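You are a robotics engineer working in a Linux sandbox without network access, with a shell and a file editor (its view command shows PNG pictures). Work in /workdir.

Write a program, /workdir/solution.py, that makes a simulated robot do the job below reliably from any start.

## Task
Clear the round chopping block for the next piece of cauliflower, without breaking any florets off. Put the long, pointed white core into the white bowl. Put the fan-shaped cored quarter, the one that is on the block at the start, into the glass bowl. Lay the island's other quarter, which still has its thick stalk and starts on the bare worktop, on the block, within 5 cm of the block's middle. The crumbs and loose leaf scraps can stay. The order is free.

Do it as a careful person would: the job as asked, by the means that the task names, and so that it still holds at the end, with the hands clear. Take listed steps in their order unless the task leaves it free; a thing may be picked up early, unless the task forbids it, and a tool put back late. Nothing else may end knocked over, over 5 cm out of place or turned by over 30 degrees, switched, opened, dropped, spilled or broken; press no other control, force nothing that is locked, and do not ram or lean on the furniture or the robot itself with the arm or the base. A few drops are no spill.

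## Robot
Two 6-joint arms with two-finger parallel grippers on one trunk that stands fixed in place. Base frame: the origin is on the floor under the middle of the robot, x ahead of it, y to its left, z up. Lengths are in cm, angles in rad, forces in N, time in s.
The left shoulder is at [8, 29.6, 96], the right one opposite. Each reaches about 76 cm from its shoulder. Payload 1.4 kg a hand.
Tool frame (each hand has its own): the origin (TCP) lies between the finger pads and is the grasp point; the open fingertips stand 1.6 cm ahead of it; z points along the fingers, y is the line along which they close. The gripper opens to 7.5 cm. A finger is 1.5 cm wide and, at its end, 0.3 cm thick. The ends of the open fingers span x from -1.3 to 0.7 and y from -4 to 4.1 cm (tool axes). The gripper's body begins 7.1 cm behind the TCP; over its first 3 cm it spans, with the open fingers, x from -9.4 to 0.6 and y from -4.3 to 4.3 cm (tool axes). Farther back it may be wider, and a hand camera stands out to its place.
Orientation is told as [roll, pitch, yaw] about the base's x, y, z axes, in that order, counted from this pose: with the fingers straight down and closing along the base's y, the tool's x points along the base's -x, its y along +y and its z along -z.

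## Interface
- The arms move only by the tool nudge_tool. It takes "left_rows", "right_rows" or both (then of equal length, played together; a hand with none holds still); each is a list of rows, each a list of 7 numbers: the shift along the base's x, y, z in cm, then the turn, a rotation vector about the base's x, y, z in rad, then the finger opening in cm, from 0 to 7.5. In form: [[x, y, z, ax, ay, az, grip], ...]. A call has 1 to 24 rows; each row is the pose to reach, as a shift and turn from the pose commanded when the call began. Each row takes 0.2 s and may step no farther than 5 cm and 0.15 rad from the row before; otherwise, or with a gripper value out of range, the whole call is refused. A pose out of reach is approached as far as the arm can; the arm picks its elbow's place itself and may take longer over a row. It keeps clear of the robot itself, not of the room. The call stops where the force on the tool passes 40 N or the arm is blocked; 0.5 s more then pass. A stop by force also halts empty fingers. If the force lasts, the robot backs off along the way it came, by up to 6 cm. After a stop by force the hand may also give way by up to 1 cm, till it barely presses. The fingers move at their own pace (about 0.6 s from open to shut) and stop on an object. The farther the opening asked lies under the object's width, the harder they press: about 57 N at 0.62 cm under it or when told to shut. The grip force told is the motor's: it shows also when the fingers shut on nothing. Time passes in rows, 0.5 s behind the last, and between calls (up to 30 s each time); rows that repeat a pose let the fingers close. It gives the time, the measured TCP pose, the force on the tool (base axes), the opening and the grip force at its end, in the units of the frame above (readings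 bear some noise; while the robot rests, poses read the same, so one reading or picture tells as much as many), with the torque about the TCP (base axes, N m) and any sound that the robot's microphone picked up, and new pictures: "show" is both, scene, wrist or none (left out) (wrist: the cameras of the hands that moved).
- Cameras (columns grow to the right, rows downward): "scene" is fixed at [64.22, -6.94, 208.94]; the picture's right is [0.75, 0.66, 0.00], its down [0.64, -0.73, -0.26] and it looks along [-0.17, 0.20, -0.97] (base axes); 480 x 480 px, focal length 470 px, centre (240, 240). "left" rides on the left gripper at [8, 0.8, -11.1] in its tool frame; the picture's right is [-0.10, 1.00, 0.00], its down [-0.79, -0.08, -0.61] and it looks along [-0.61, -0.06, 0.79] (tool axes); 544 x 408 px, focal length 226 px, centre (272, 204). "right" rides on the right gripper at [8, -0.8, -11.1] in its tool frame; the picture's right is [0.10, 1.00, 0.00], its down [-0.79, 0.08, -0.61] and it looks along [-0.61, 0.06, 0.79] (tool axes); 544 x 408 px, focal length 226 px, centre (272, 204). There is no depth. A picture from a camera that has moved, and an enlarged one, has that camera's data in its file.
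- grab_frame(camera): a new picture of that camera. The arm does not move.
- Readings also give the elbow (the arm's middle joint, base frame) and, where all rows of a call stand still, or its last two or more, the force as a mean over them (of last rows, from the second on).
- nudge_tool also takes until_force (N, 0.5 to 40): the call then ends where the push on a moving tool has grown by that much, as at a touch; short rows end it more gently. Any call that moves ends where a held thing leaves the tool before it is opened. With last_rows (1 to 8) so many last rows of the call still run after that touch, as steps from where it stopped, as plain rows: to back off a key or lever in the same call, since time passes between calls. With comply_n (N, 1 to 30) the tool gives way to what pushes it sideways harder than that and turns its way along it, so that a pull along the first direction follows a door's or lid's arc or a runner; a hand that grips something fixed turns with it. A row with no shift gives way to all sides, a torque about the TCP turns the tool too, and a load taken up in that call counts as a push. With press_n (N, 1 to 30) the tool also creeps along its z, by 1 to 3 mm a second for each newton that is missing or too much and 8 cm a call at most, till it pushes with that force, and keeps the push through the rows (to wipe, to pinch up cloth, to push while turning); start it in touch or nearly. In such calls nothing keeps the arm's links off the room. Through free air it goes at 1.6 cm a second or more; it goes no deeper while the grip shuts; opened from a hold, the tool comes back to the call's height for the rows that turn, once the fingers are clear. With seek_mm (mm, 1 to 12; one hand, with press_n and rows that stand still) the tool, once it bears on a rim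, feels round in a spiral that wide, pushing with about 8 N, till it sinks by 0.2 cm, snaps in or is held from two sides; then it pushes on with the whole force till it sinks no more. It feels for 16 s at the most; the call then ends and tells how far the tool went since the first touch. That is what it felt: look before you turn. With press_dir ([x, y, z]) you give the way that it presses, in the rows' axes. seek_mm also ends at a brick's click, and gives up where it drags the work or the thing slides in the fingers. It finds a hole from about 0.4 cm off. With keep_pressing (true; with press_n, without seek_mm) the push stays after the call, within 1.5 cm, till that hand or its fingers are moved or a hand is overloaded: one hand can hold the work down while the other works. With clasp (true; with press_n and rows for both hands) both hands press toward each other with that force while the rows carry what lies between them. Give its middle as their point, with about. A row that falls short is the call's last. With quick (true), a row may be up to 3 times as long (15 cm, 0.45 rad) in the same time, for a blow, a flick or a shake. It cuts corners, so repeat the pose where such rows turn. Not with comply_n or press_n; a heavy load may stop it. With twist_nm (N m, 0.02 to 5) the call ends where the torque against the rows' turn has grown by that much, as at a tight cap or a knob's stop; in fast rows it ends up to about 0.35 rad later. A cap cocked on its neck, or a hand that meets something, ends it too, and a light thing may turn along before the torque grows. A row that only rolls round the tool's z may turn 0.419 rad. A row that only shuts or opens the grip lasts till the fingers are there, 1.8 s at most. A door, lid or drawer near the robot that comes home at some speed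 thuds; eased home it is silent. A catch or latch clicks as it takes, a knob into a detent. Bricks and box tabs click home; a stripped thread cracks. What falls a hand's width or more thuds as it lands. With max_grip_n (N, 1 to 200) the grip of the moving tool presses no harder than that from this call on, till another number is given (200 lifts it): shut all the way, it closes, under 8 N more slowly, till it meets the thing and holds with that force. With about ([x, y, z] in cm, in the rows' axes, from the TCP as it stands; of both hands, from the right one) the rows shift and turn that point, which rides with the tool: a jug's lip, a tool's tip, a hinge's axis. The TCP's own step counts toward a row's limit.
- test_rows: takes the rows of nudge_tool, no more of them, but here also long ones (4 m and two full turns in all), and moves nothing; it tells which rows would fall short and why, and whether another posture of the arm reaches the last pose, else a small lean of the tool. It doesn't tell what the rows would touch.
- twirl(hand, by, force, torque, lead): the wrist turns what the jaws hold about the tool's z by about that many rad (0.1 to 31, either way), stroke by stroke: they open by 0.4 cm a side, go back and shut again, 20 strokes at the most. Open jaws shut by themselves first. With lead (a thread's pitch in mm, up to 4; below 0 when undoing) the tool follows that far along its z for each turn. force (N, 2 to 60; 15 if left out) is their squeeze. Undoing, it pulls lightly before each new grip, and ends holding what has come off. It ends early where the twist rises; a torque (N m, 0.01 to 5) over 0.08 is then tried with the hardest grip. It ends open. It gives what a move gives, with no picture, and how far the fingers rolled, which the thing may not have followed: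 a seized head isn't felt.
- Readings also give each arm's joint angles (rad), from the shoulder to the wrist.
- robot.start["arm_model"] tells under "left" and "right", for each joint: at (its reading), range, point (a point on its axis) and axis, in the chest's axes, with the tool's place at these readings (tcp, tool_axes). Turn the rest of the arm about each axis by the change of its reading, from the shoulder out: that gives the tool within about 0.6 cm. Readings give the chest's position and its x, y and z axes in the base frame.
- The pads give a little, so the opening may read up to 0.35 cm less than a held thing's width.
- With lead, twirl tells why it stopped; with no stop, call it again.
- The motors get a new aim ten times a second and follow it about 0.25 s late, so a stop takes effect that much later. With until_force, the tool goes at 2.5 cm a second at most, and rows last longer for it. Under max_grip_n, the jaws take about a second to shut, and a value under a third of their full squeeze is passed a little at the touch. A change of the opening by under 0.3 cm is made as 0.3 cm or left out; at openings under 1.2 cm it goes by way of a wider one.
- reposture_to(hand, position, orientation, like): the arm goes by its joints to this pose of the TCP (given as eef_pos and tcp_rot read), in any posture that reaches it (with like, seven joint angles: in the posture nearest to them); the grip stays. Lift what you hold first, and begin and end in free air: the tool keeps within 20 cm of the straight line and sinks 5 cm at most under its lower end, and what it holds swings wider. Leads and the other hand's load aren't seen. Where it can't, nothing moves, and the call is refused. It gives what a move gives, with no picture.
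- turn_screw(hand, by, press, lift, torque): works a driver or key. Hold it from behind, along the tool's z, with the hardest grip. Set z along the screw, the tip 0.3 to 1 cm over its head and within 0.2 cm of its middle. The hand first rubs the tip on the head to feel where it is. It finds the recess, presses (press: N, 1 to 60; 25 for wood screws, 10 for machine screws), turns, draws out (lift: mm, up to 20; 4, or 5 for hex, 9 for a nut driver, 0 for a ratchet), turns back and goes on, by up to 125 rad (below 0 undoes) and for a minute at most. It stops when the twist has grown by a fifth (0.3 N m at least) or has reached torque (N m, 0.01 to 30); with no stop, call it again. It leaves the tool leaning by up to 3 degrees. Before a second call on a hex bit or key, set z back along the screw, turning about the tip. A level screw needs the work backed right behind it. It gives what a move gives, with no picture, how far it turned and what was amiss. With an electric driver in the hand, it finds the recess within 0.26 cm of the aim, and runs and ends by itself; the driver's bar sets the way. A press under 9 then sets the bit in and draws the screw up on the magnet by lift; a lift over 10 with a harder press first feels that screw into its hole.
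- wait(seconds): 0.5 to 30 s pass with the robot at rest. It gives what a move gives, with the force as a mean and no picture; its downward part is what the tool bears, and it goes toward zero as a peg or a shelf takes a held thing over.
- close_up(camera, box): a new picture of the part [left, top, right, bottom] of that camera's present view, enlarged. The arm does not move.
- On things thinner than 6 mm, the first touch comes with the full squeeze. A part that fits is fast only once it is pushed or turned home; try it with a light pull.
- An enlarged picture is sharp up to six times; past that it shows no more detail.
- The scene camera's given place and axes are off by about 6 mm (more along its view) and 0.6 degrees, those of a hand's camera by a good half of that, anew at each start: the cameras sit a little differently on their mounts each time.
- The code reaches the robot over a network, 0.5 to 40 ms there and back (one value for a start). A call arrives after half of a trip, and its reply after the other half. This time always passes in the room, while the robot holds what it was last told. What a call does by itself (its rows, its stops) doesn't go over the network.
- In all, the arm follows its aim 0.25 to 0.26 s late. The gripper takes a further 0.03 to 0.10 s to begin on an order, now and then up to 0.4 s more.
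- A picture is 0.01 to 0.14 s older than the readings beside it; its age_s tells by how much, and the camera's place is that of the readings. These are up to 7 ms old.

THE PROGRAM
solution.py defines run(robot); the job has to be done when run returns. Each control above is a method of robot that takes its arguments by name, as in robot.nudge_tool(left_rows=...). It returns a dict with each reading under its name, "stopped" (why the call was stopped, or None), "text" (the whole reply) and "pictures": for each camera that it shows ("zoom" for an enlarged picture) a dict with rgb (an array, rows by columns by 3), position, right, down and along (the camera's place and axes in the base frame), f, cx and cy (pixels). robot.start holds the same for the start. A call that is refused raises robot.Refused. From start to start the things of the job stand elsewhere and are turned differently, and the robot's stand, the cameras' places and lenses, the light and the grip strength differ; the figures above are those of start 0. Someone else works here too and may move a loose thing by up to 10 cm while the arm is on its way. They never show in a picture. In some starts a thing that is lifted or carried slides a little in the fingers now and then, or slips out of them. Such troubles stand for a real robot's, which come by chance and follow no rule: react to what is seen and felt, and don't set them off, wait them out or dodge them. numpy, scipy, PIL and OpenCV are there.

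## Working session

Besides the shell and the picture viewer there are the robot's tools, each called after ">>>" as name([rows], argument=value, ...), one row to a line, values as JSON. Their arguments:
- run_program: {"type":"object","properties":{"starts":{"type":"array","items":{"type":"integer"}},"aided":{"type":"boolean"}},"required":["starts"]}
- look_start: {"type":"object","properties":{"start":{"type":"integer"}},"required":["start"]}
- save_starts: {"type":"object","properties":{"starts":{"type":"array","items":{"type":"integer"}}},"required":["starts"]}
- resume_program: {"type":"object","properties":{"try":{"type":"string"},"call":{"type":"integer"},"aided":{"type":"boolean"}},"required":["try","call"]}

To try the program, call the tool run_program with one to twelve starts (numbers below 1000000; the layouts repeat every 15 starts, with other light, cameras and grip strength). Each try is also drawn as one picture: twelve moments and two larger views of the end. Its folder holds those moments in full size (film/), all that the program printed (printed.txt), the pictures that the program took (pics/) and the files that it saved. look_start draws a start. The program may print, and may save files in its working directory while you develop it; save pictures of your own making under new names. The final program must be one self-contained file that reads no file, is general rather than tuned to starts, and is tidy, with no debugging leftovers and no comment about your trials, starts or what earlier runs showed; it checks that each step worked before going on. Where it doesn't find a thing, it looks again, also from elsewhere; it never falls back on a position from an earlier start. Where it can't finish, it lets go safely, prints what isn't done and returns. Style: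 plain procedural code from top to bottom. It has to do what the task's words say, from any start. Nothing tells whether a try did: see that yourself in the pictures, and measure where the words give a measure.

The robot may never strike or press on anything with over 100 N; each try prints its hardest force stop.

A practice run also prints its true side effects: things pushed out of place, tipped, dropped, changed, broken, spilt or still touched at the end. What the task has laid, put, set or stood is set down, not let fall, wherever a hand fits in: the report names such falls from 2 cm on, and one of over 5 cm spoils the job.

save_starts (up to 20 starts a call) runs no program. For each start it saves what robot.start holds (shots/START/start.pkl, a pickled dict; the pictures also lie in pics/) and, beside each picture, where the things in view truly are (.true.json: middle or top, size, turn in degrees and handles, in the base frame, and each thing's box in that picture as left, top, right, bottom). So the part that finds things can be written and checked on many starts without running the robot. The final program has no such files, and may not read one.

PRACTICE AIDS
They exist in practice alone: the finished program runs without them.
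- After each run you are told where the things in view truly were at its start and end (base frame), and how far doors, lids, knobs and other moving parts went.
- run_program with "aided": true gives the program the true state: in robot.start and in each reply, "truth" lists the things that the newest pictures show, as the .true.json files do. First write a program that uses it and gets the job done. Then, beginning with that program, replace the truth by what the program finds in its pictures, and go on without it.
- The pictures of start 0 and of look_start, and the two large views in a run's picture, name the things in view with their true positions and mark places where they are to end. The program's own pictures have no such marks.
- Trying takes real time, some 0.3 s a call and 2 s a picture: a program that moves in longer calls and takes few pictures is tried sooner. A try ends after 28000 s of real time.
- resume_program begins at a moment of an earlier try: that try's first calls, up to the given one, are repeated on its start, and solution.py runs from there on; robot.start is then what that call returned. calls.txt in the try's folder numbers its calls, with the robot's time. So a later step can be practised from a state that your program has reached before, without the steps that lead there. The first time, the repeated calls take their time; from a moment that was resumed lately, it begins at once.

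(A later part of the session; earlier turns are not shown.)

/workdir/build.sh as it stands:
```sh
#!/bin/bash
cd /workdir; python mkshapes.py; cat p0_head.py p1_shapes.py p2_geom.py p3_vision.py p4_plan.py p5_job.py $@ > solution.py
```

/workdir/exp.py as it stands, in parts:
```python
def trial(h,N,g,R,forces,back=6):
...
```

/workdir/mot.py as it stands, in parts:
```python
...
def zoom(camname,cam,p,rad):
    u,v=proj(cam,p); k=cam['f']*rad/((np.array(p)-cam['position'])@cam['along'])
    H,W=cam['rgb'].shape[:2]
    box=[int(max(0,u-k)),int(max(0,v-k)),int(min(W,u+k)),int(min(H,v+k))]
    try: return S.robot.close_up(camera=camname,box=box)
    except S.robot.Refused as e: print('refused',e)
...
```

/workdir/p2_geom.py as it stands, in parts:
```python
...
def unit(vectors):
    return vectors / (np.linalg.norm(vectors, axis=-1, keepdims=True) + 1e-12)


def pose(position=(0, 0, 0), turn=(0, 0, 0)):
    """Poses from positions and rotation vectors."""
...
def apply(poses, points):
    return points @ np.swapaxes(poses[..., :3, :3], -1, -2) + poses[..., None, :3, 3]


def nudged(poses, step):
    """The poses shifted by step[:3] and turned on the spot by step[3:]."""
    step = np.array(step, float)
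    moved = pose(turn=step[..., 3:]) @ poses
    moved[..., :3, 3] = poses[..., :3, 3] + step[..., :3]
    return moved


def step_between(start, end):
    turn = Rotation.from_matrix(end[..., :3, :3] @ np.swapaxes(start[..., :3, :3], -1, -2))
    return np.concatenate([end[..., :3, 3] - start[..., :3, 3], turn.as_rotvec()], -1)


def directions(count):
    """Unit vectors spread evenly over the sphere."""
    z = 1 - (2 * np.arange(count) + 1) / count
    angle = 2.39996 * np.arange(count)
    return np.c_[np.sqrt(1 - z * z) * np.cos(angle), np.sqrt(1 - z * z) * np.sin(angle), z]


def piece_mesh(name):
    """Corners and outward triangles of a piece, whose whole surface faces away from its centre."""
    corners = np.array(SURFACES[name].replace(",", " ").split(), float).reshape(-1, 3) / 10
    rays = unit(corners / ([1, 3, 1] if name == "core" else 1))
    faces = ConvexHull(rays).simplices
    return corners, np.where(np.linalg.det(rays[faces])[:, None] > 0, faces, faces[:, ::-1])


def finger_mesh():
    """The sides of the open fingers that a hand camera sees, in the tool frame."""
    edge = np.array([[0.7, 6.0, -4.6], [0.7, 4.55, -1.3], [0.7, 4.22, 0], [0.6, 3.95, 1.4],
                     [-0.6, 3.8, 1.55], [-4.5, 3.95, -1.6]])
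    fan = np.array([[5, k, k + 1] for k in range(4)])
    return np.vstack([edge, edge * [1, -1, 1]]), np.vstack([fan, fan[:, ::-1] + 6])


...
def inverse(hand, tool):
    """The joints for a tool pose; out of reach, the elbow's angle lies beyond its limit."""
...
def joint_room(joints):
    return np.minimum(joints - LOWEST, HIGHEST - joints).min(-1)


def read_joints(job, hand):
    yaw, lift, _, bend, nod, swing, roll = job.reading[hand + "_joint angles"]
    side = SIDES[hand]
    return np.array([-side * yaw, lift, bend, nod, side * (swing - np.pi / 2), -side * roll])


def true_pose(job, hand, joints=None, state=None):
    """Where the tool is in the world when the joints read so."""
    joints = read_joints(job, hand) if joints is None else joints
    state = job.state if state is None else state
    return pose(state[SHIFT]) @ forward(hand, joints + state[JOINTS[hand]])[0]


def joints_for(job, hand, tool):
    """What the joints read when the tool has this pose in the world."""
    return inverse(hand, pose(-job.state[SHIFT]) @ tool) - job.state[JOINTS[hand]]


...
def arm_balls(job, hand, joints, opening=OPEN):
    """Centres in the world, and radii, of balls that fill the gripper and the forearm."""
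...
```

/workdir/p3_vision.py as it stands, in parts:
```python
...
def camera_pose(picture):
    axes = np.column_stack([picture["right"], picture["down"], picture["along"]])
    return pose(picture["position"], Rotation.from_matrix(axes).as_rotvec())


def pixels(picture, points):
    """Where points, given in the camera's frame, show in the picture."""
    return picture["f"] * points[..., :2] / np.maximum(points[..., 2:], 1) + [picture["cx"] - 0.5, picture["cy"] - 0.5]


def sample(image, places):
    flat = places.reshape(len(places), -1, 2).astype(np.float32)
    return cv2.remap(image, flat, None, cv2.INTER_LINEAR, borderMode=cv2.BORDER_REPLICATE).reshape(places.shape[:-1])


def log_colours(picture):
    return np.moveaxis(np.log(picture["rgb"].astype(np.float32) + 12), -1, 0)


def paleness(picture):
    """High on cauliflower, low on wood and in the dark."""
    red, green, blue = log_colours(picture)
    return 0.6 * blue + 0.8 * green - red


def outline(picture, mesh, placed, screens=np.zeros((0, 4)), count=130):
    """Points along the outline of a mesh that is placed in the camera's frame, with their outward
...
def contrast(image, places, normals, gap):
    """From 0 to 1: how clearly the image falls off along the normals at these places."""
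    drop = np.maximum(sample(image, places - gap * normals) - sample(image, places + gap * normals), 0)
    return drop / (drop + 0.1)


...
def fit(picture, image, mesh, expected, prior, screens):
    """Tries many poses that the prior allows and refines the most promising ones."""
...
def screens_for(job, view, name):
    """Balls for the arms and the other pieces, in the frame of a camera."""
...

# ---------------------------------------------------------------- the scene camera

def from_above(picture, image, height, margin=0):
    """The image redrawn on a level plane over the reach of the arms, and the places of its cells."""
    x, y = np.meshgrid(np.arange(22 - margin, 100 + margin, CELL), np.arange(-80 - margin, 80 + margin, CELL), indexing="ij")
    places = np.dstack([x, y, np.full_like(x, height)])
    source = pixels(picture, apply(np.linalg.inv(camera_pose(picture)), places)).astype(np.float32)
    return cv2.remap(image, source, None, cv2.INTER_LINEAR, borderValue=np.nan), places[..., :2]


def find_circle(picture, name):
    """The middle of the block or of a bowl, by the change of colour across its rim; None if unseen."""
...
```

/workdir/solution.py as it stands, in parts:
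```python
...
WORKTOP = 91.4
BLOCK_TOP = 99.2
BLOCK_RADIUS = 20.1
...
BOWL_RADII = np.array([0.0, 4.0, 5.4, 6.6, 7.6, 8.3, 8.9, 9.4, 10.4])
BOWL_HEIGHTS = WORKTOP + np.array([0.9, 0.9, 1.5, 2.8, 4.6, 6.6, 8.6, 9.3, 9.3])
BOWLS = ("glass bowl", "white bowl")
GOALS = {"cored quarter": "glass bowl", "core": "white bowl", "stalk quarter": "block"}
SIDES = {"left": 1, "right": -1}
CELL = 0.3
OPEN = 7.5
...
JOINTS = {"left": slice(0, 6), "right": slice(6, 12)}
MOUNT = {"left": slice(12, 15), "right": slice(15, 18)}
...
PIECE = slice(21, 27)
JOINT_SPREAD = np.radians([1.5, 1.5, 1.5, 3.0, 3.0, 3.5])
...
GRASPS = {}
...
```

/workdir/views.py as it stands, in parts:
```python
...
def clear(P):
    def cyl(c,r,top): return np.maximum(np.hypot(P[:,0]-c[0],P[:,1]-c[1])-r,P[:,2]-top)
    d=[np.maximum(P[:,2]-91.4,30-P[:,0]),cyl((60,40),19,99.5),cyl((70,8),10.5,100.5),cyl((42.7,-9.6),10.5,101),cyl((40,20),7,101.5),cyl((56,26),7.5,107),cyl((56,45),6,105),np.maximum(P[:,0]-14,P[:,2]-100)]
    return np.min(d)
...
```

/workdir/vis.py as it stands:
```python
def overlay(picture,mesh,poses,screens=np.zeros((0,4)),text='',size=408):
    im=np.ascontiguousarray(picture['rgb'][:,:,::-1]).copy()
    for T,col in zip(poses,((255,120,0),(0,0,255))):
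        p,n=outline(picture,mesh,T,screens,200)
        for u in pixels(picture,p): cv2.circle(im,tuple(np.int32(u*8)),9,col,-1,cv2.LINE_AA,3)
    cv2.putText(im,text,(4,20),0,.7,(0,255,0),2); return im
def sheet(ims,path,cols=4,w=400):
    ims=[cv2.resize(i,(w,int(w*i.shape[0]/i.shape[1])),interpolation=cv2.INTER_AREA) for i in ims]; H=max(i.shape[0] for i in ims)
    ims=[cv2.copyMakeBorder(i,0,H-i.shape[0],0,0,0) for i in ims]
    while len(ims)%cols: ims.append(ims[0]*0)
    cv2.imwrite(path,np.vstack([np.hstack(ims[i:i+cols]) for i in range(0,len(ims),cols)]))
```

View /workdir/tmp/a.png

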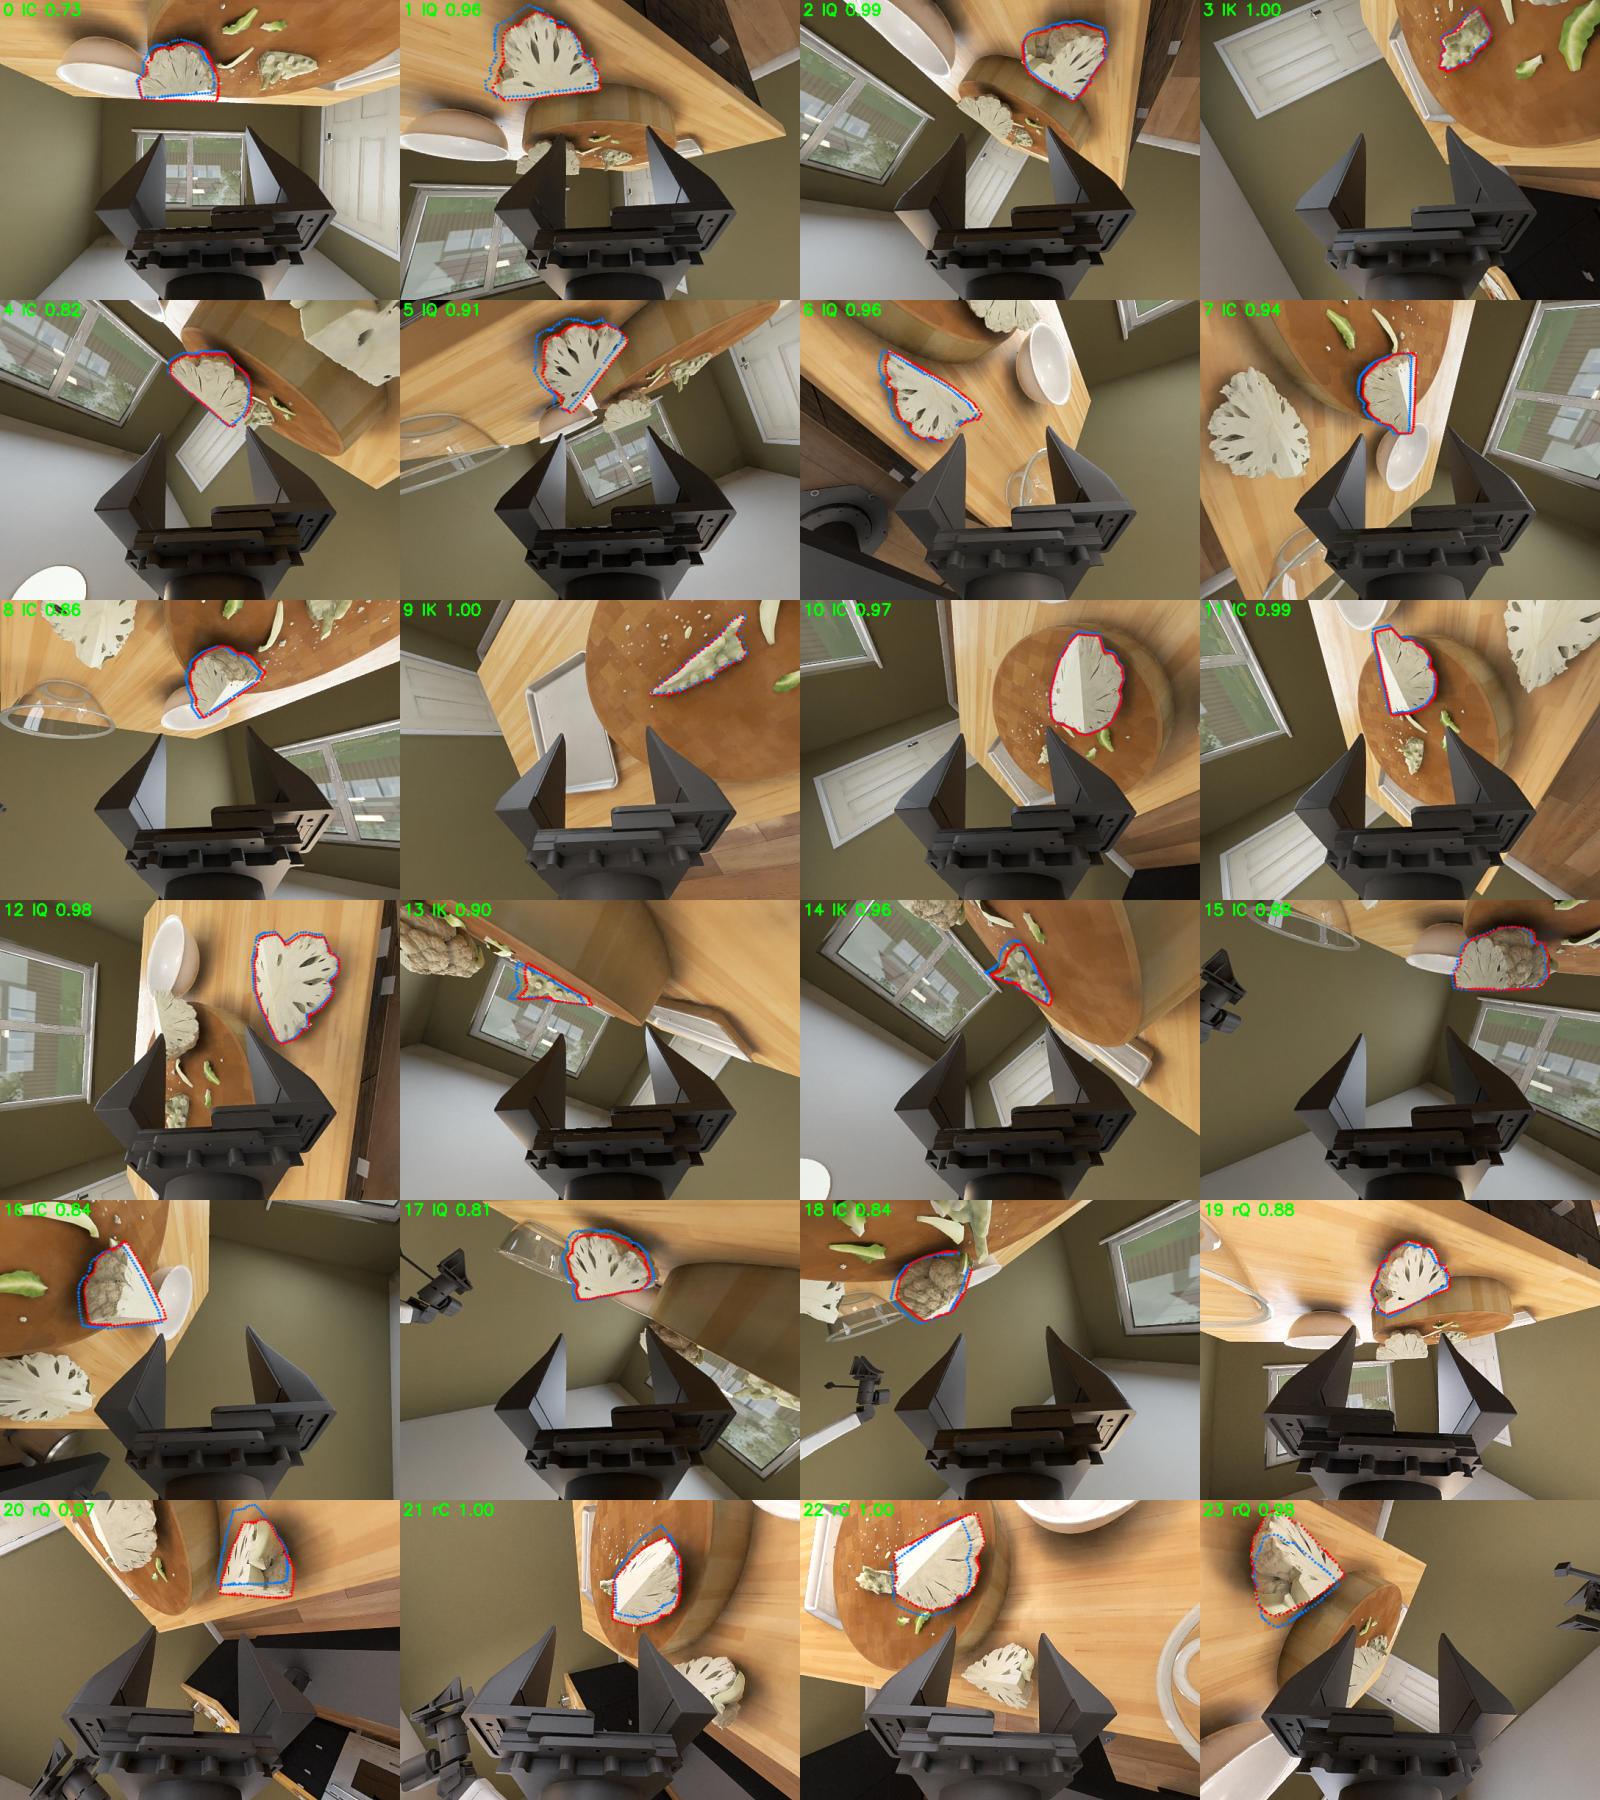

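```bash
cd /workdir; python - <<'E'
s=open('p2_geom.py').read()
a=s.index('def read_joints'); b=s.index('def true_pose')
s=s[:a]+'''def read_pose(job, hand):
    turn = Rotation.from_euler("xyz", job.reading[hand + "_tcp_rot"]) * Rotation.from_rotvec([0, np.pi, 0])
    return pose(job.reading[hand + "_eef_pos"], turn.as_rotvec())


def read_joints(job, hand):
    return inverse(hand, read_pose(job, hand))


'''+s[b:]
s=s.replace('''def step_between''','''def backed(tools, distance):
    """The tool poses drawn back along the fingers."""
    return tools @ pose((0, 0, -distance))


def step_between''')
open('p2_geom.py','w').write(s)
s=open('p3_vision.py').read()
s=s.replace('''    """From 0 to 1: how clearly the image falls off along the normals at these places."""
    drop = np.maximum(sample(image, places - gap * normals) - sample(image, places + gap * normals), 0)
    return drop / (drop + 0.1)''','''    """From 0 to 1: how clearly the image falls off along the normals here. A rise counts less."""
    drop = sample(image, places - gap * normals) - sample(image, places + gap * normals)
    drop = np.maximum(drop, -0.4 * drop)
    return drop / (drop + 0.1)''')
s=s.replace('''

# ---------------------------------------------------------------- the scene camera
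''','''

# ---------------------------------------------------------------- the filter

def turned_covariance(covariance, by):
    turn = np.kron(np.eye(2), by[:3, :3])
    return turn @ covariance @ turn.T


def set_piece(job, name, placed, covariance):
    """Starts the estimate of the piece in work afresh."""
    job.pieces[name] = placed
    job.covariance[PIECE] = job.covariance[:, PIECE] = 0
    job.covariance[PIECE, PIECE] = covariance


def loosen(job, part, spread):
    job.covariance[part, part] += np.diag(np.square(spread))


def update(job, picture, image, mesh, in_view, screens, least):
    """Fits the mesh about its expected pose, in_view(state), and corrects the state by the fit.
    Returns the pose in the camera's frame, or None if too little of the outline was found."""
    expected = in_view(job.state)
    trials = np.array([in_view(job.state + step) for step in 1e-4 * np.eye(len(job.state))])
    rates = step_between(expected, trials).T / 1e-4
    prior = rates @ job.covariance @ rates.T + 1e-6 * np.eye(6)
    placed, covariance, share = fit(picture, image, mesh, expected, prior, screens)
    if share < least:
        return None
    gain = job.covariance @ rates.T @ np.linalg.inv(prior)
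    job.state = job.state + gain @ step_between(expected, placed)
    job.state[PIECE] = 0
    job.covariance = job.covariance - gain @ (prior - covariance) @ gain.T
    return placed


def allow_for_play(job, hand):
    """The joint offsets change a little as the arm moves."""
    joints = read_joints(job, hand)
    moved = min(np.linalg.norm(joints - job.last_joints[hand]), 1)
    loosen(job, JOINTS[hand], JOINT_SPREAD * (0.05 + 0.3 * np.sqrt(moved)))
    job.last_joints[hand] = joints


def hand_picture(job, hand):
    job.reading = job.robot.grab_frame(camera=hand)
    return job.reading["pictures"][hand]


def calibrate_camera(job, hand, picture):
    """Finds how the camera sits on its mount from the open fingers."""
    def in_view(state):
        return np.linalg.inv(pose(state[MOUNT[hand]]) @ job.mounts[hand])

    darkness = -0.5 * log_colours(picture)[0]
    if update(job, picture, darkness, finger_mesh(), in_view, np.zeros((0, 4)), 0.5) is not None:
        job.calibrated.add(hand)


def look(job, hand, name, held=False):
    """Corrects the estimates by a picture of the piece from the hand. Tells whether it was seen."""
    picture = hand_picture(job, hand)
    if hand not in job.calibrated and job.reading[hand + "_width"] > OPEN - 0.1:
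        calibrate_camera(job, hand, picture)
    joints = read_joints(job, hand)
    allow_for_play(job, hand)

    def camera(state):
        carrier = np.eye(4) if held else true_pose(job, hand, joints, state)
        return carrier @ pose(state[MOUNT[hand]]) @ job.mounts[hand]

    def in_view(state):
        return np.linalg.inv(camera(state)) @ nudged(job.in_hand if held else job.pieces[name], state[PIECE])

    screens = screens_for(job, true_pose(job, hand) @ job.mounts[hand], name)
    placed = update(job, picture, paleness(picture), job.meshes[name], in_view, screens, 0.6)
    if placed is not None and held:
        job.in_hand = camera(job.state) @ placed
    elif placed is not None:
        job.pieces[name] = camera(job.state) @ placed
    return placed is not None


# ---------------------------------------------------------------- the scene camera

def scene_picture(job):
    job.reading = job.robot.grab_frame(camera="scene")
    job.scene = job.reading["pictures"]["scene"]
    return job.scene


def close_up(job, point, radius):
    """An enlarged scene picture around a point of the world."""
    local = apply(np.linalg.inv(camera_pose(job.scene)), point[None])[0]
    half = job.scene["f"] * radius / local[2]
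    middle = np.clip(pixels(job.scene, local), half, np.array(job.scene["rgb"].shape[1::-1]) - half)
    box = np.r_[middle - half, middle + half].astype(int).tolist()
    return job.robot.close_up(camera="scene", box=box)["pictures"]["zoom"]

''')
s+='''

def find_vessels(job):
    """Looks for the bowls, and for the block until it is known. Returns the names of those seen."""
    picture = scene_picture(job)
    found = {name: find_circle(picture, name) for name in ("block",) + BOWLS if name in BOWLS or name not in job.places}
    found = {name: place for name, place in found.items() if place is not None}
    job.places.update(found)
    return set(found)


def pale_spots(job):
    """Middles and inner radii of the pale patches on the wood, outside the white bowl."""
    pale, places = from_above(job.scene, cv2.GaussianBlur(paleness(job.scene), (0, 0), 0.7), BLOCK_TOP)
    from_block, from_bowl = (np.linalg.norm(places - job.places[name], axis=2) for name in ("block", "white bowl"))
    on_block = from_block < BLOCK_RADIUS - 0.5
    wood = np.where(on_block, np.nanmedian(pale[on_block]), np.nanmedian(pale[(from_bowl > 12) & (from_bowl < 22) & ~on_block]))
    white = np.nanmedian(pale[from_bowl < 8])
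    mask = (pale > wood + 0.35 * (white - wood)) & (from_bowl > 11)
    depth = ndimage.distance_transform_edt(ndimage.binary_fill_holes(ndimage.binary_opening(mask, iterations=2))) * CELL
    depth = cv2.GaussianBlur(depth, (0, 0), 1)
    peaks = (depth == ndimage.maximum_filter(depth, 17)) & (depth > 0.8)
    return [(np.r_[place, BLOCK_TOP], radius) for place, radius in zip(places[peaks], depth[peaks])]


def rest_turns(corners):
    """Turns that bring the piece near each of the ways in which it can lie."""
    downs = directions(160)
    heights = (downs @ corners.T).max(1)
    lowest_near = np.where(downs @ downs.T > 0.88, heights, np.inf).min(1)
    downs = downs[heights < lowest_near + 0.25]
    return pose(turn=unit(np.cross(downs, [0, 0, -1])) * np.arccos(-downs[:, 2:]))


def match_piece(job, picture, name, spot, turns, tilt_spread):
    """The best fit of a piece that lies about this spot in one of the turns, at any yaw: its pose
    in the world, the pose's covariance and the share of its outline that was found."""
    view, mesh, image = camera_pose(picture), job.meshes[name], paleness(picture)
    to_view, ray = np.linalg.inv(view), spot - view[:3, 3]
    scale = picture["f"] / np.linalg.norm(ray)
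    soft = cv2.GaussianBlur(image, (0, 0), 0.2 * scale)
    shifts = np.mgrid[-3:3.1:0.4, -3:3.1:0.4].reshape(2, -1).T
    floor = ground(job, spot[:2])
    floor = floor if floor == BLOCK_TOP else ground(job, (spot + ray * (96 - spot[2]) / ray[2])[:2])
    trials = []
    for turn in turns:
        height = floor - apply(turn, mesh[0])[:, 2].min()
        for yaw in np.linspace(0, 2 * np.pi, 30, endpoint=False):
            placed = to_view @ pose(spot + ray * (height - spot[2]) / ray[2], (0, 0, yaw)) @ turn
            points, normals = outline(picture, mesh, placed, count=70)
            scores = contrast(soft, pixels(picture, points) + scale * shifts[:, None], normals, 0.35 * scale).sum(1)
            shift = view[:3, :2] @ shifts[scores.argmax()]
            trials.append((scores.max() / max(len(points), 50), pose(shift - ray * shift[2] / ray[2]) @ view @ placed))
    prior = turned_covariance(np.diag(np.square([0.5, 0.5, 0.15, tilt_spread, tilt_spread, 0.12])), to_view)
    screens = screens_for(job, view, name)
    best = sorted(trials, key=lambda trial: -trial[0])[:2 + len(turns) // 3]
    placed, covariance, share = max((fit(picture, image, mesh, to_view @ placed, prior, screens) for _, placed in best),
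                                    key=lambda result: result[2])
    return view @ placed, turned_covariance(covariance, view), share


def find_piece(job, name, spots):
    """Looks for the piece at the pale spots of its size, the likeliest first."""
    last = job.pieces.pop(name, job.last_seen.get(name))
    smallest, largest = (0.8, 2.9) if name == "core" else (2.4, 6.5)
    spots = [spot for spot, radius in spots if smallest < radius < largest
             and all(np.linalg.norm(spot[:2] - other[:2, 3]) > 5 for other in job.pieces.values())]
    if last is None:
        spots.sort(key=lambda spot: abs(np.linalg.norm(spot[:2] - job.places["block"]) - 28 * (name == "stalk quarter")))
    else:
        spots.sort(key=lambda spot: np.linalg.norm(spot[:2] - last[:2, 3]))
    pictures, results = {}, []
    for turns, tilt_spread in (([np.eye(4)], 0.035), (rest_turns(job.meshes[name][0]), 0.15)):
        for index, spot in enumerate(spots[:4]):
            if index not in pictures:
                pictures[index] = close_up(job, spot, 12)
            results.append(match_piece(job, pictures[index], name, spot, turns, tilt_spread))
            if results[-1][2] > 0.85:
                break
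        if results and results[-1][2] > 0.85:
            break
    placed, covariance, share = max(results, key=lambda result: result[2], default=(None, None, 0))
    if share > 0.65:
        job.pieces[name] = job.last_seen[name] = placed
        job.doubts[name] = covariance + np.diag(np.square([0.15, 0.15, 0.1, 0.01, 0.01, 0.01]))
    return share > 0.65
'''
open('p3_vision.py','w').write(s)
E
cat > p4_plan.py <<'E'


# ---------------------------------------------------------------- planning

def ground(job, places, widen=0.0):
    """The height of the worktop, the block or a bowl's inside at these places."""
    height = np.where(np.linalg.norm(places - job.places["block"], axis=-1) < BLOCK_RADIUS, BLOCK_TOP, WORKTOP)
    for bowl in BOWLS:
        radius = np.linalg.norm(places - job.places[bowl], axis=-1) + widen
        height = np.maximum(height, np.interp(radius, BOWL_RADII, BOWL_HEIGHTS, right=WORKTOP))
    return height


def distance_table(radii, heights):
    """Signed distances to a round solid on the worktop, by radius and by height over 80 cm, in mm steps."""
    radius, height = np.mgrid[0:50:0.1, 80:140:0.1]
    solid = height < np.interp(radius, radii, heights, right=WORKTOP)
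    return 0.1 * (ndimage.distance_transform_edt(~solid) - ndimage.distance_transform_edt(solid))


def clearance(job, centres, radii, ignore=None):
    """The least gap between the balls and the room, the pieces and the robot's trunk."""
    height = centres[..., 2]
    gaps = np.minimum(height - WORKTOP, np.maximum(centres[..., 0] - 12, height - 100))
    for name, place in job.places.items():
        radius = np.linalg.norm(centres[..., :2] - place, axis=-1)
        cells = np.minimum(10 * radius + 0.5, 499).astype(int), np.clip(10 * height - 799.5, 0, 599).astype(int)
        gaps = np.minimum(gaps, job.tables[name][cells])
    normals = directions(60).T
    for name, placed in job.pieces.items():
        if name != ignore:
            near = np.linalg.norm(centres - placed[:3, 3], axis=-1) < 20
            extents = (apply(placed, job.meshes[name][0]) @ normals).max(0)
            gaps[near] = np.minimum(gaps[near], (centres[near] @ normals - extents).max(-1))
    return (gaps - radii).min(-1)


def arm_clearance(job, hand, joints, opening, ignore=None):
    """The arm's clearance, less a margin that grows with the distance from the fingertips."""
    centres, radii = arm_balls(job, hand, joints, opening)
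    margins = np.minimum(0.06 * np.linalg.norm(centres - centres[..., :1, :], axis=-1), 1.5)
    return clearance(job, centres, radii + margins, ignore)


def shortfall(value, wanted):
    """From 0 where the value is as wanted to 1 where it is 0, and steeply on from there."""
    lack = np.maximum(1 - value / wanted, 0)
    return lack ** 2 + 10 * np.maximum(lack - 1, 0)


def grasp_options(name):
    """Tool poses in the piece's frame, with the width that they grip and their cost."""
    options = []
    for row in np.array(GRASPS[name], float):
        closing = unit(row[3:6])
        ahead = unit(row[6:9] - closing * (row[6:9] @ closing))
        tool = pose(row[:3] / 10, Rotation.from_matrix(np.column_stack([np.cross(closing, ahead), closing, ahead])).as_rotvec())
        for angle in np.linspace(-row[9], row[9], 2 * int(row[9] / 8) + 1):
            options.append((tool @ pose(turn=(0, np.radians(angle), 0)), row[10] / 10, row[11] + 0.5 * (angle / max(row[9], 15)) ** 2))
    return [np.array(column) for column in zip(*options)]


def opening_for(width):
    return min(OPEN, width + 1.8)


def twisting(name, tools, placed):
    """A cost for the torque with which the piece's weight would turn it between the fingers."""
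    lever = np.cross(placed[..., :3, 3] - tools[..., :3, 3], tools[..., :3, 1])[..., 2]
    return (0.03 if name == "core" else 0.4) * lever ** 2


def pick_cost(job, hand, name, tool, width):
    tools = np.array([backed(tool, 0), backed(tool, 3), backed(tool, 6), pose((0, 0, 2)) @ tool])
    joints = joints_for(job, hand, tools)
    room, gap = joint_room(joints).min(), arm_clearance(job, hand, joints, opening_for(width), name).min()
    if room < 0.03 or gap < 0:
        return np.inf
    return 3 * shortfall(room, 0.22) + 3 * shortfall(gap, 0.8) + twisting(name, tool, job.pieces[name])


def plan_release(job, hand, name, in_hand, width, target, effort=1):
    """The tool pose in which to set the piece down at the target, and its cost."""
    corners, lying = job.meshes[name][0], job.last_seen[name]
    in_bowl = any(np.array_equal(target, job.places[bowl]) for bowl in BOWLS)
    base = np.array([6, 30 * SIDES[hand]])
    swing = np.arctan2(*(target - base)[::-1]) - np.arctan2(*(lying[:2, 3] - base)[::-1])
    start = nudged(lying, np.r_[target - lying[:2, 3], 0, 0, 0, swing])
    lowest = ground(job, target) - (apply(lying, corners)[:, 2].min() - lying[2, 3])
    tilt_weight = 25 if not in_bowl else 0 if name == "core" else 2
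    spread = np.array([2, 2, 1, 0.6, 0.6, 0.7] if in_bowl else [0.7, 0.7, 0, 0.15, 0.15, 0.5])
    rng = np.random.default_rng(0)
    elite = np.zeros((1, 6))
    for width_of_search in (1, 0.5, 0.3, 0.17, 0.1):
        steps = np.vstack([elite, rng.choice(elite, 150 * effort) + width_of_search * spread * rng.normal(size=(150 * effort, 6))])
        placed = nudged(start, steps)
        points = apply(placed, corners)
        fall = np.maximum(steps[:, 2] - 1, 0)
        placed[:, 2, 3] += (ground(job, points[..., :2], 0.4) - points[..., 2]).max(1) + fall
        tools = placed @ np.linalg.inv(in_hand)
        joints = joints_for(job, hand, np.array([tools, backed(tools, 3.5), backed(tools, 7), pose((0, 0, 3)) @ tools]))
        tilt = np.arccos(np.clip(placed[:, 2, :3] @ lying[2, :3], -1, 1))
        costs = (np.maximum(placed[:, 2, 3] - lowest, 0) + 2 * fall + tilt_weight * tilt ** 2 + twisting(name, tools, placed)
                 + (0.1 if in_bowl else 0.4) * (steps[:, :2] ** 2).sum(1) + 4 * shortfall(joint_room(joints).min(0) - 0.03, 0.17)
                 + 5 * shortfall(arm_clearance(job, hand, joints, opening_for(width), name).min(0), 0.9))
        order = np.argsort(costs)[:8]
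        elite = steps[order]
    return tools[order[0]], costs[order[0]]


def plan_transfer(job, name, target, hands):
    """The cheapest way for one of the hands to bring the piece to the target; None if there is none."""
    placed = job.pieces[name]
    picks = [(cost + pick_cost(job, hand, name, placed @ grasp, width) + failures_near(job, name, grasp), hand, grasp, width)
             for hand in hands for grasp, width, cost in zip(*grasp_options(name))]
    best = None
    for hand in hands:
        for cost, _, grasp, width in sorted((pick for pick in picks if pick[1] == hand), key=lambda pick: pick[0])[:14]:
            if cost < (best.cost if best else 40):
                release, more = plan_release(job, hand, name, np.linalg.inv(grasp), width, target)
                if cost + more < (best.cost if best else 40):
                    best = SimpleNamespace(name=name, hand=hand, grasp=grasp, width=width, release=release, cost=cost + more)
    return best


def failures_near(job, name, grasp):
    """A cost for grasps like those that have failed."""
    steps = [step_between(grasp, failed) for failed in job.failed[name]]
    return 1.5 * sum(np.linalg.norm(step * [1, 1, 1, 4, 4, 4]) < 2.5 for step in steps)


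def raised(job, hand, tool, rise):
    """Joints for the tool this much higher, tipped up and drawn in as far as the arm needs for it."""
    outward = unit((tool[:3, 3] - [6, 30 * SIDES[hand], 0]) * [1, 1, 0])
    tips, pulls = np.mgrid[0:1.3:0.04, 0:8:1.0].reshape(2, -1, 1)
    steps = np.hstack([[0, 0, rise] - pulls * outward, tips * np.cross(outward, [0, 0, 1])])
    joints = joints_for(job, hand, nudged(tool, steps))
    wanted = np.clip(joint_room(joints_for(job, hand, tool)), 0.02 + 0.01 * rise, 0.15)
    return joints[np.argmin(tips[:, 0] + 0.15 * pulls[:, 0] + 100 * np.maximum(wanted - joint_room(joints), 0))]


def plan_path(job, hand, goal, carried=None):
    """Joint corners of the lowest clear way to the goal's joints: up, across and down."""
    start = read_joints(job, hand)
    ends = true_pose(job, hand, np.array([start, goal]))
    best, best_lack = None, np.inf
    for height in np.arange(ends[:, 2, 3].min(), 128, 1.5):
        rises = np.maximum(height - ends[:, 2, 3], 0)
        corners = np.array([start, raised(job, hand, ends[0], rises[0]), raised(job, hand, ends[1], rises[1]), goal])
        joints = np.linspace(corners[:-1], corners[1:], 16, axis=1)
        gaps = arm_clearance(job, hand, joints, job.opening[hand], carried)
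        if carried:
            points = apply(true_pose(job, hand, joints) @ job.in_hand, job.meshes[carried][0])
            gaps = np.minimum(gaps, clearance(job, points, 0, carried))
        wanted = np.array([min(gaps[0, 0], 2) - 0.3, 2.2, min(gaps[2, -1], 2) - 0.3])
        lack = np.maximum(wanted - gaps.min(1), 0).sum()
        if lack < best_lack - 0.05:
            best, best_lack = corners, lack
        if lack == 0:
            break
    return best
E
cat > p5_job.py <<'E'


# ---------------------------------------------------------------- the job

def start_job(robot):
    job = SimpleNamespace(robot=robot, reading=robot.start, places={}, pieces={}, last_seen={}, doubts={},
                          calibrated=set(), in_hand=None, scene=None, state=np.zeros(27))
    job.covariance = np.diag(np.square(np.r_[JOINT_SPREAD, JOINT_SPREAD, [0.25] * 6, 1, 1, 0.3, [0] * 6]))
    job.meshes = {name: piece_mesh(name) for name in GOALS}
    job.failed = {name: [] for name in GOALS}
    job.tables = {name: distance_table(BOWL_RADII, BOWL_HEIGHTS) for name in BOWLS}
    job.tables["block"] = distance_table([0, BLOCK_RADIUS], [BLOCK_TOP, BLOCK_TOP])
    job.opening = {hand: OPEN for hand in SIDES}
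    job.last_joints = {hand: read_joints(job, hand) for hand in SIDES}
    job.mounts = {hand: np.linalg.inv(read_pose(job, hand)) @ camera_pose(robot.start["pictures"][hand]) for hand in SIDES}
    return job
E
./build.sh
cat > t6.py <<'E'
from solution import *
import solution,pickle,time,json,glob
exec(open('vis.py').read())
M=pickle.load(open('tmp/mesh.pkl','rb')); N={'C':'cored quarter','K':'core','Q':'stalk quarter'}
def load(path):
    c=json.load(open(path+'.json'))
    for k in ('position','right','down','along'): c[k]=np.array(c[k])
    c['rgb']=cv2.imread(path+'.png')[:,:,::-1].copy(); return c
class Fake:
    def __init__(s,n): s.start=pickle.load(open(f'shots/{n}/start.pkl','rb')); s.z=[load(f[:-4]) for f in sorted(glob.glob(f'runs/005_start{n}/pics/*zoom.png'))]; s.n=0
    def grab_frame(s,camera): return s.start
    def close_up(s,camera,box):
        s.n+=1; c=s.start['pictures']['scene']; k=480/(box[2]-box[0]); z=dict(c,f=c['f']*k,cx=(c['cx']-box[0])*k,cy=(c['cy']-box[1])*k)
        z['rgb']=cv2.resize(c['rgb'][box[1]:box[3],box[0]:box[2]],None,fx=k,fy=k,interpolation=cv2.INTER_CUBIC)
        for y in s.z:
            if np.hypot((z['cx']-240)/z['f']-(y['cx']-240)/y['f'],(z['cy']-240)/z['f']-(y['cy']-240)/y['f'])<.04: z=y
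        return {'pictures':{'zoom':z}}
if __name__=='__main__':
  old=solution.match_piece; L=[]
  def mp(*a):
    r=old(*a); L.append(round(r[2],2)); return r
  solution.match_piece=mp
  for n in (0,1,3,4,5,6,7,11,12,13,14,16,19):
    r=Fake(n); job=start_job(r); find_vessels(job); sp=pale_spots(job); o=f'{n} spots {[round(float(x[1]),1) for x in sp]}'
    for k,name in N.items():
        L.clear(); t0=time.time()
        if find_piece(job,name,sp): d=step_between(pose(M[k]['com']+np.r_[job.places['block']-[60,40],0]),job.pieces[name]); o+=f' | {k} {d[:3].round(1)} {np.degrees(d[3:]).round()}'
        o+=f' {[float(x) for x in L]} {time.time()-t0:.0f}s'
    print(o)
  print([len(rest_turns(job.meshes[n][0])) for n in GOALS])
E
python t6.py
```

```text
0 spots [2.8, 3.3, 0.9, 2.7, 1.7, 5.4, 8.8, 1.1, 1.1, 1.1, 1.1] | C [ 0.3 -0.2 -0. ] [ 1. -1.  1.] [0.92] 0s | K [ 0.1 -0.3  0. ] [ 0. -0.  1.] [0.96] 0s | Q [ 0.6 -0.3  0. ] [ 1. -0.  1.] [0.93] 0s
1 spots [3.1, 2.8, 1.7, 5.5, 8.8, 1.4] | C [-0.  -0.3 -0.1] [ 1. -1.  0.] [0.97] 0s | K [-0.1 -0.3  0. ] [ 0.  0. -0.] [1.0] 0s | Q [-0.2 -0.5  0. ] [ 1. -0.  1.] [1.0] 0s
3 spots [3.3, 1.9, 3.5, 0.8, 3.7, 1.6, 1.7, 5.3, 1.7, 1.7, 1.7, 1.7, 1.7, 1.7, 1.7, 1.7, 1.7, 1.7, 1.7, 1.7, 1.7, 1.7, 1.7, 1.7, 1.7, 1.7, 1.7, 1.7, 1.7, 1.7, 1.7, 1.7, 1.7, 1.7, 1.7, 1.7, 1.7, 1.7, 1.7, 1.7, 1.7, 1.7, 1.7, 1.7, 1.7, 1.7, 1.7, 1.7, 1.7, 1.7, 1.7, 1.7, 1.7, 1.7, 1.7, 1.7, 1.7, 1.7, 1.7, 1.7, 1.7, 1.7, 1.7, 1.7, 1.7, 1.7, 1.7, 1.7, 1.7, 1.7, 1.7, 1.7, 1.7, 1.7, 1.7, 1.7, 1.7, 1.7] | C [ 0.1 -0.  -0.1] [-0. -0.  0.] [1.0] 0s | K [-0.1 -0.1 -0. ] [ 0. -0.  0.] [0.95] 0s | Q [ 0.2 -0.2  0. ] [1. 0. 1.] [0.69, 1.0] 0s
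4 spots [2.8, 4.0, 1.7, 1.6, 1.7, 1.7, 5.3, 1.7, 1.7, 1.7, 1.7, 1.7, 1.7, 1.7, 1.7, 1.7, 1.7, 1.7, 1.7, 1.7, 1.7, 1.7, 1.7, 1.7, 1.7, 1.7, 1.7, 1.7, 1.7, 1.7, 1.7, 1.7, 1.7, 1.7, 1.7, 1.7, 1.7, 1.7, 1.7, 1.7, 1.7, 1.7, 1.7, 1.7, 1.7, 1.7, 1.7, 1.7, 1.7, 1.7, 1.7, 1.7, 1.7, 1.7, 1.7, 1.7, 1.7, 1.7, 1.7, 1.7, 1.7, 1.7, 1.7, 1.7, 1.7, 1.3, 1.7, 0.8, 1.9, 1.8, 1.1, 1.4, 1.6, 1.0, 1.0, 1.0, 1.0, 1.0] | C [-0.2  0.1 -0.1] [-0.  0. -0.] [0.98] 0s | K [-0.  0. -0.] [ 0. -0. -1.] [0.94] 0s | Q [-0.1  0.3  0. ] [ 1.  0. -0.] [0.99] 0s
5 spots [1.2, 4.7, 0.9, 0.9, 2.2, 2.2, 2.2, 2.2, 2.2, 2.2, 0.8, 2.2, 2.2, 1.2, 2.2, 2.2, 2.2, 2.2, 1.0, 2.2, 2.2, 2.2, 2.2, 2.2, 2.2, 2.2, 2.2, 2.2, 2.2, 2.2, 2.2, 2.2, 2.2, 2.2, 1.8, 5.2, 0.8, 2.2, 2.3, 1.0, 1.0, 1.1] | C [ 0.2 -0.3 -0.1] [-1.  0.  1.] [0.98] 0s | K [ 0.  -0.2  0. ] [ 0. -0.  0.] [0.92] 0s | Q [ 0.3 -0.4  0. ] [ 0. -0.  1.] [0.95] 0s
6 spots [3.6, 4.1, 1.2, 1.1, 2.0, 3.2, 1.9, 5.2, 3.8, 1.1, 1.0, 1.0, 1.5, 1.0] | C [-0.1 -0.3 -0.1] [ 1. -1. -0.] [0.99] 0s | K [-0.1 -0.2  0. ] [ 0.  0. -1.] [1.0] 0s | Q [-0.2 -0.3  0. ] [ 1. -0.  0.] [1.0] 0s
7 spots [3.4, 3.3, 3.3, 3.7, 4.3, 1.7, 5.5, 9.7, 9.5, 1.3, 1.4, 1.4] | C [ 0.2 -0.1 -0.1] [0. 0. 0.] [0.98] 0s | K [ 0.  -0.3 -0. ] [ 0.  1. -0.] [0.96] 0s | Q [ 0.4 -0.1 -0. ] [-0.  0.  1.] [0.99] 0s
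11 spots [2.1, 4.4, 1.1, 3.9, 1.9, 1.9, 1.9, 1.9, 1.9, 1.9, 1.9, 1.9, 1.9, 1.9, 1.9, 0.8, 1.9, 1.9, 1.9, 1.7, 5.2, 1.9, 1.9, 1.9, 1.9, 1.9, 1.9, 1.9, 1.9, 1.9, 1.9, 1.9, 1.9, 1.9, 1.9, 1.9, 1.9, 1.9, 1.9, 1.9, 1.9, 1.9, 1.9, 1.9, 1.9, 1.9, 1.9, 1.9, 1.9, 1.9, 1.9, 1.9, 1.9, 1.9, 1.9, 1.9, 1.9, 1.9, 1.9, 1.9, 1.9, 1.9, 1.9, 1.9, 1.9, 1.1, 1.7, 1.7, 1.7, 1.7, 1.7, 1.7, 1.7, 1.7, 1.7, 1.7] | C [-0.1 -0.3 -0.1] [1. 0. 0.] [1.0] 0s | K [-0.  -0.2 -0. ] [ 0.  0. -1.] [0.91] 0s | Q [-0.1 -0.1  0. ] [ 1. -0. -1.] [0.98] 0s
12 spots [4.9, 1.3, 1.0, 4.2, 4.6, 1.9, 1.9, 1.9, 1.9, 1.9, 4.8, 1.9, 5.1, 1.9, 1.9, 1.9, 1.9, 1.9, 1.9, 1.9, 1.9, 1.9, 1.9, 4.6, 1.9, 1.9, 1.9, 2.0, 2.0, 2.0, 2.0, 2.0, 2.0, 2.0, 0.9, 2.0, 2.0, 1.0, 2.0, 1.0, 1.0, 0.9, 1.0, 1.9, 1.9] | C [ 0.1 -0.  -0.1] [0. 1. 0.] [1.0] 0s | K [ 0.1 -0.2 -0. ] [ 0. -0. -0.] [1.0] 0s | Q [ 0.3 -0.  -0. ] [0. 0. 0.] [0.99] 0s
13 spots [3.9, 3.2, 4.2, 3.1, 1.9, 5.2, 6.0, 1.6, 1.0, 1.6, 1.6, 1.6, 1.6, 1.6, 1.6, 1.0, 1.0, 1.7, 1.7] | C [ 0.3  0.1 -0.1] [0. 1. 1.] [0.99] 0s | K [ 0. -0.  0.] [1. 1. 0.] [0.98] 0s | Q [ 0.4 -0.  -0. ] [-0.  1.  1.] [1.0] 0s
14 spots [3.5, 4.3, 5.5, 1.8, 2.3, 1.6, 1.3, 1.3, 1.3, 1.3, 1.3, 1.3, 1.3, 1.3, 1.3, 1.3, 1.3, 1.8] | C [ 0.1 -0.2 -0.1] [0. 0. 1.] [0.94] 0s | K [ 0.2 -0.6  0.6] [-14.  -7.   7.] [0.81, 0.53, 0.48, 0.4, 0.81, 0.64, 0.53, 0.38] 3s | Q [-0.1 -0.2  0. ] [ 1.  0. -0.] [1.0] 0s
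16 spots [1.5, 3.2, 0.9, 1.2, 1.2, 1.3, 5.6, 1.8, 1.8, 1.0, 1.1, 1.2, 0.8, 1.0, 1.7, 1.7, 1.7, 1.7, 1.7, 1.7, 1.7, 1.7, 1.7, 1.7, 1.7, 1.7, 1.7, 1.7, 1.7, 1.7, 1.4, 1.7, 1.7, 1.7, 1.7, 1.7, 1.7, 1.7, 1.7, 1.7, 1.7, 1.7, 1.7, 1.7, 1.7, 1.7, 1.7] | C [-0.  -0.1 -0.1] [ 0. -0.  0.] [0.96] 0s | K [ 0.1 -0.3 -0. ] [ 1.  0. -0.] [0.92] 0s | Q [ 0.1 -0.1 -0. ] [-0. -1.  0.] [0.99] 0s
19 spots [3.5, 3.7, 3.2, 5.6, 1.9, 7.9, 1.1, 1.1, 1.1] | C [-0.3 -0.1 -0. ] [ 1. -1. -1.] [0.95] 0s | K [-0.1  0.  -0. ] [ 0. -0. -1.] [0.94] 0s | Q [-0.4  0.   0. ] [ 1. -0. -0.] [0.99] 0s
[8, 17, 8]
```

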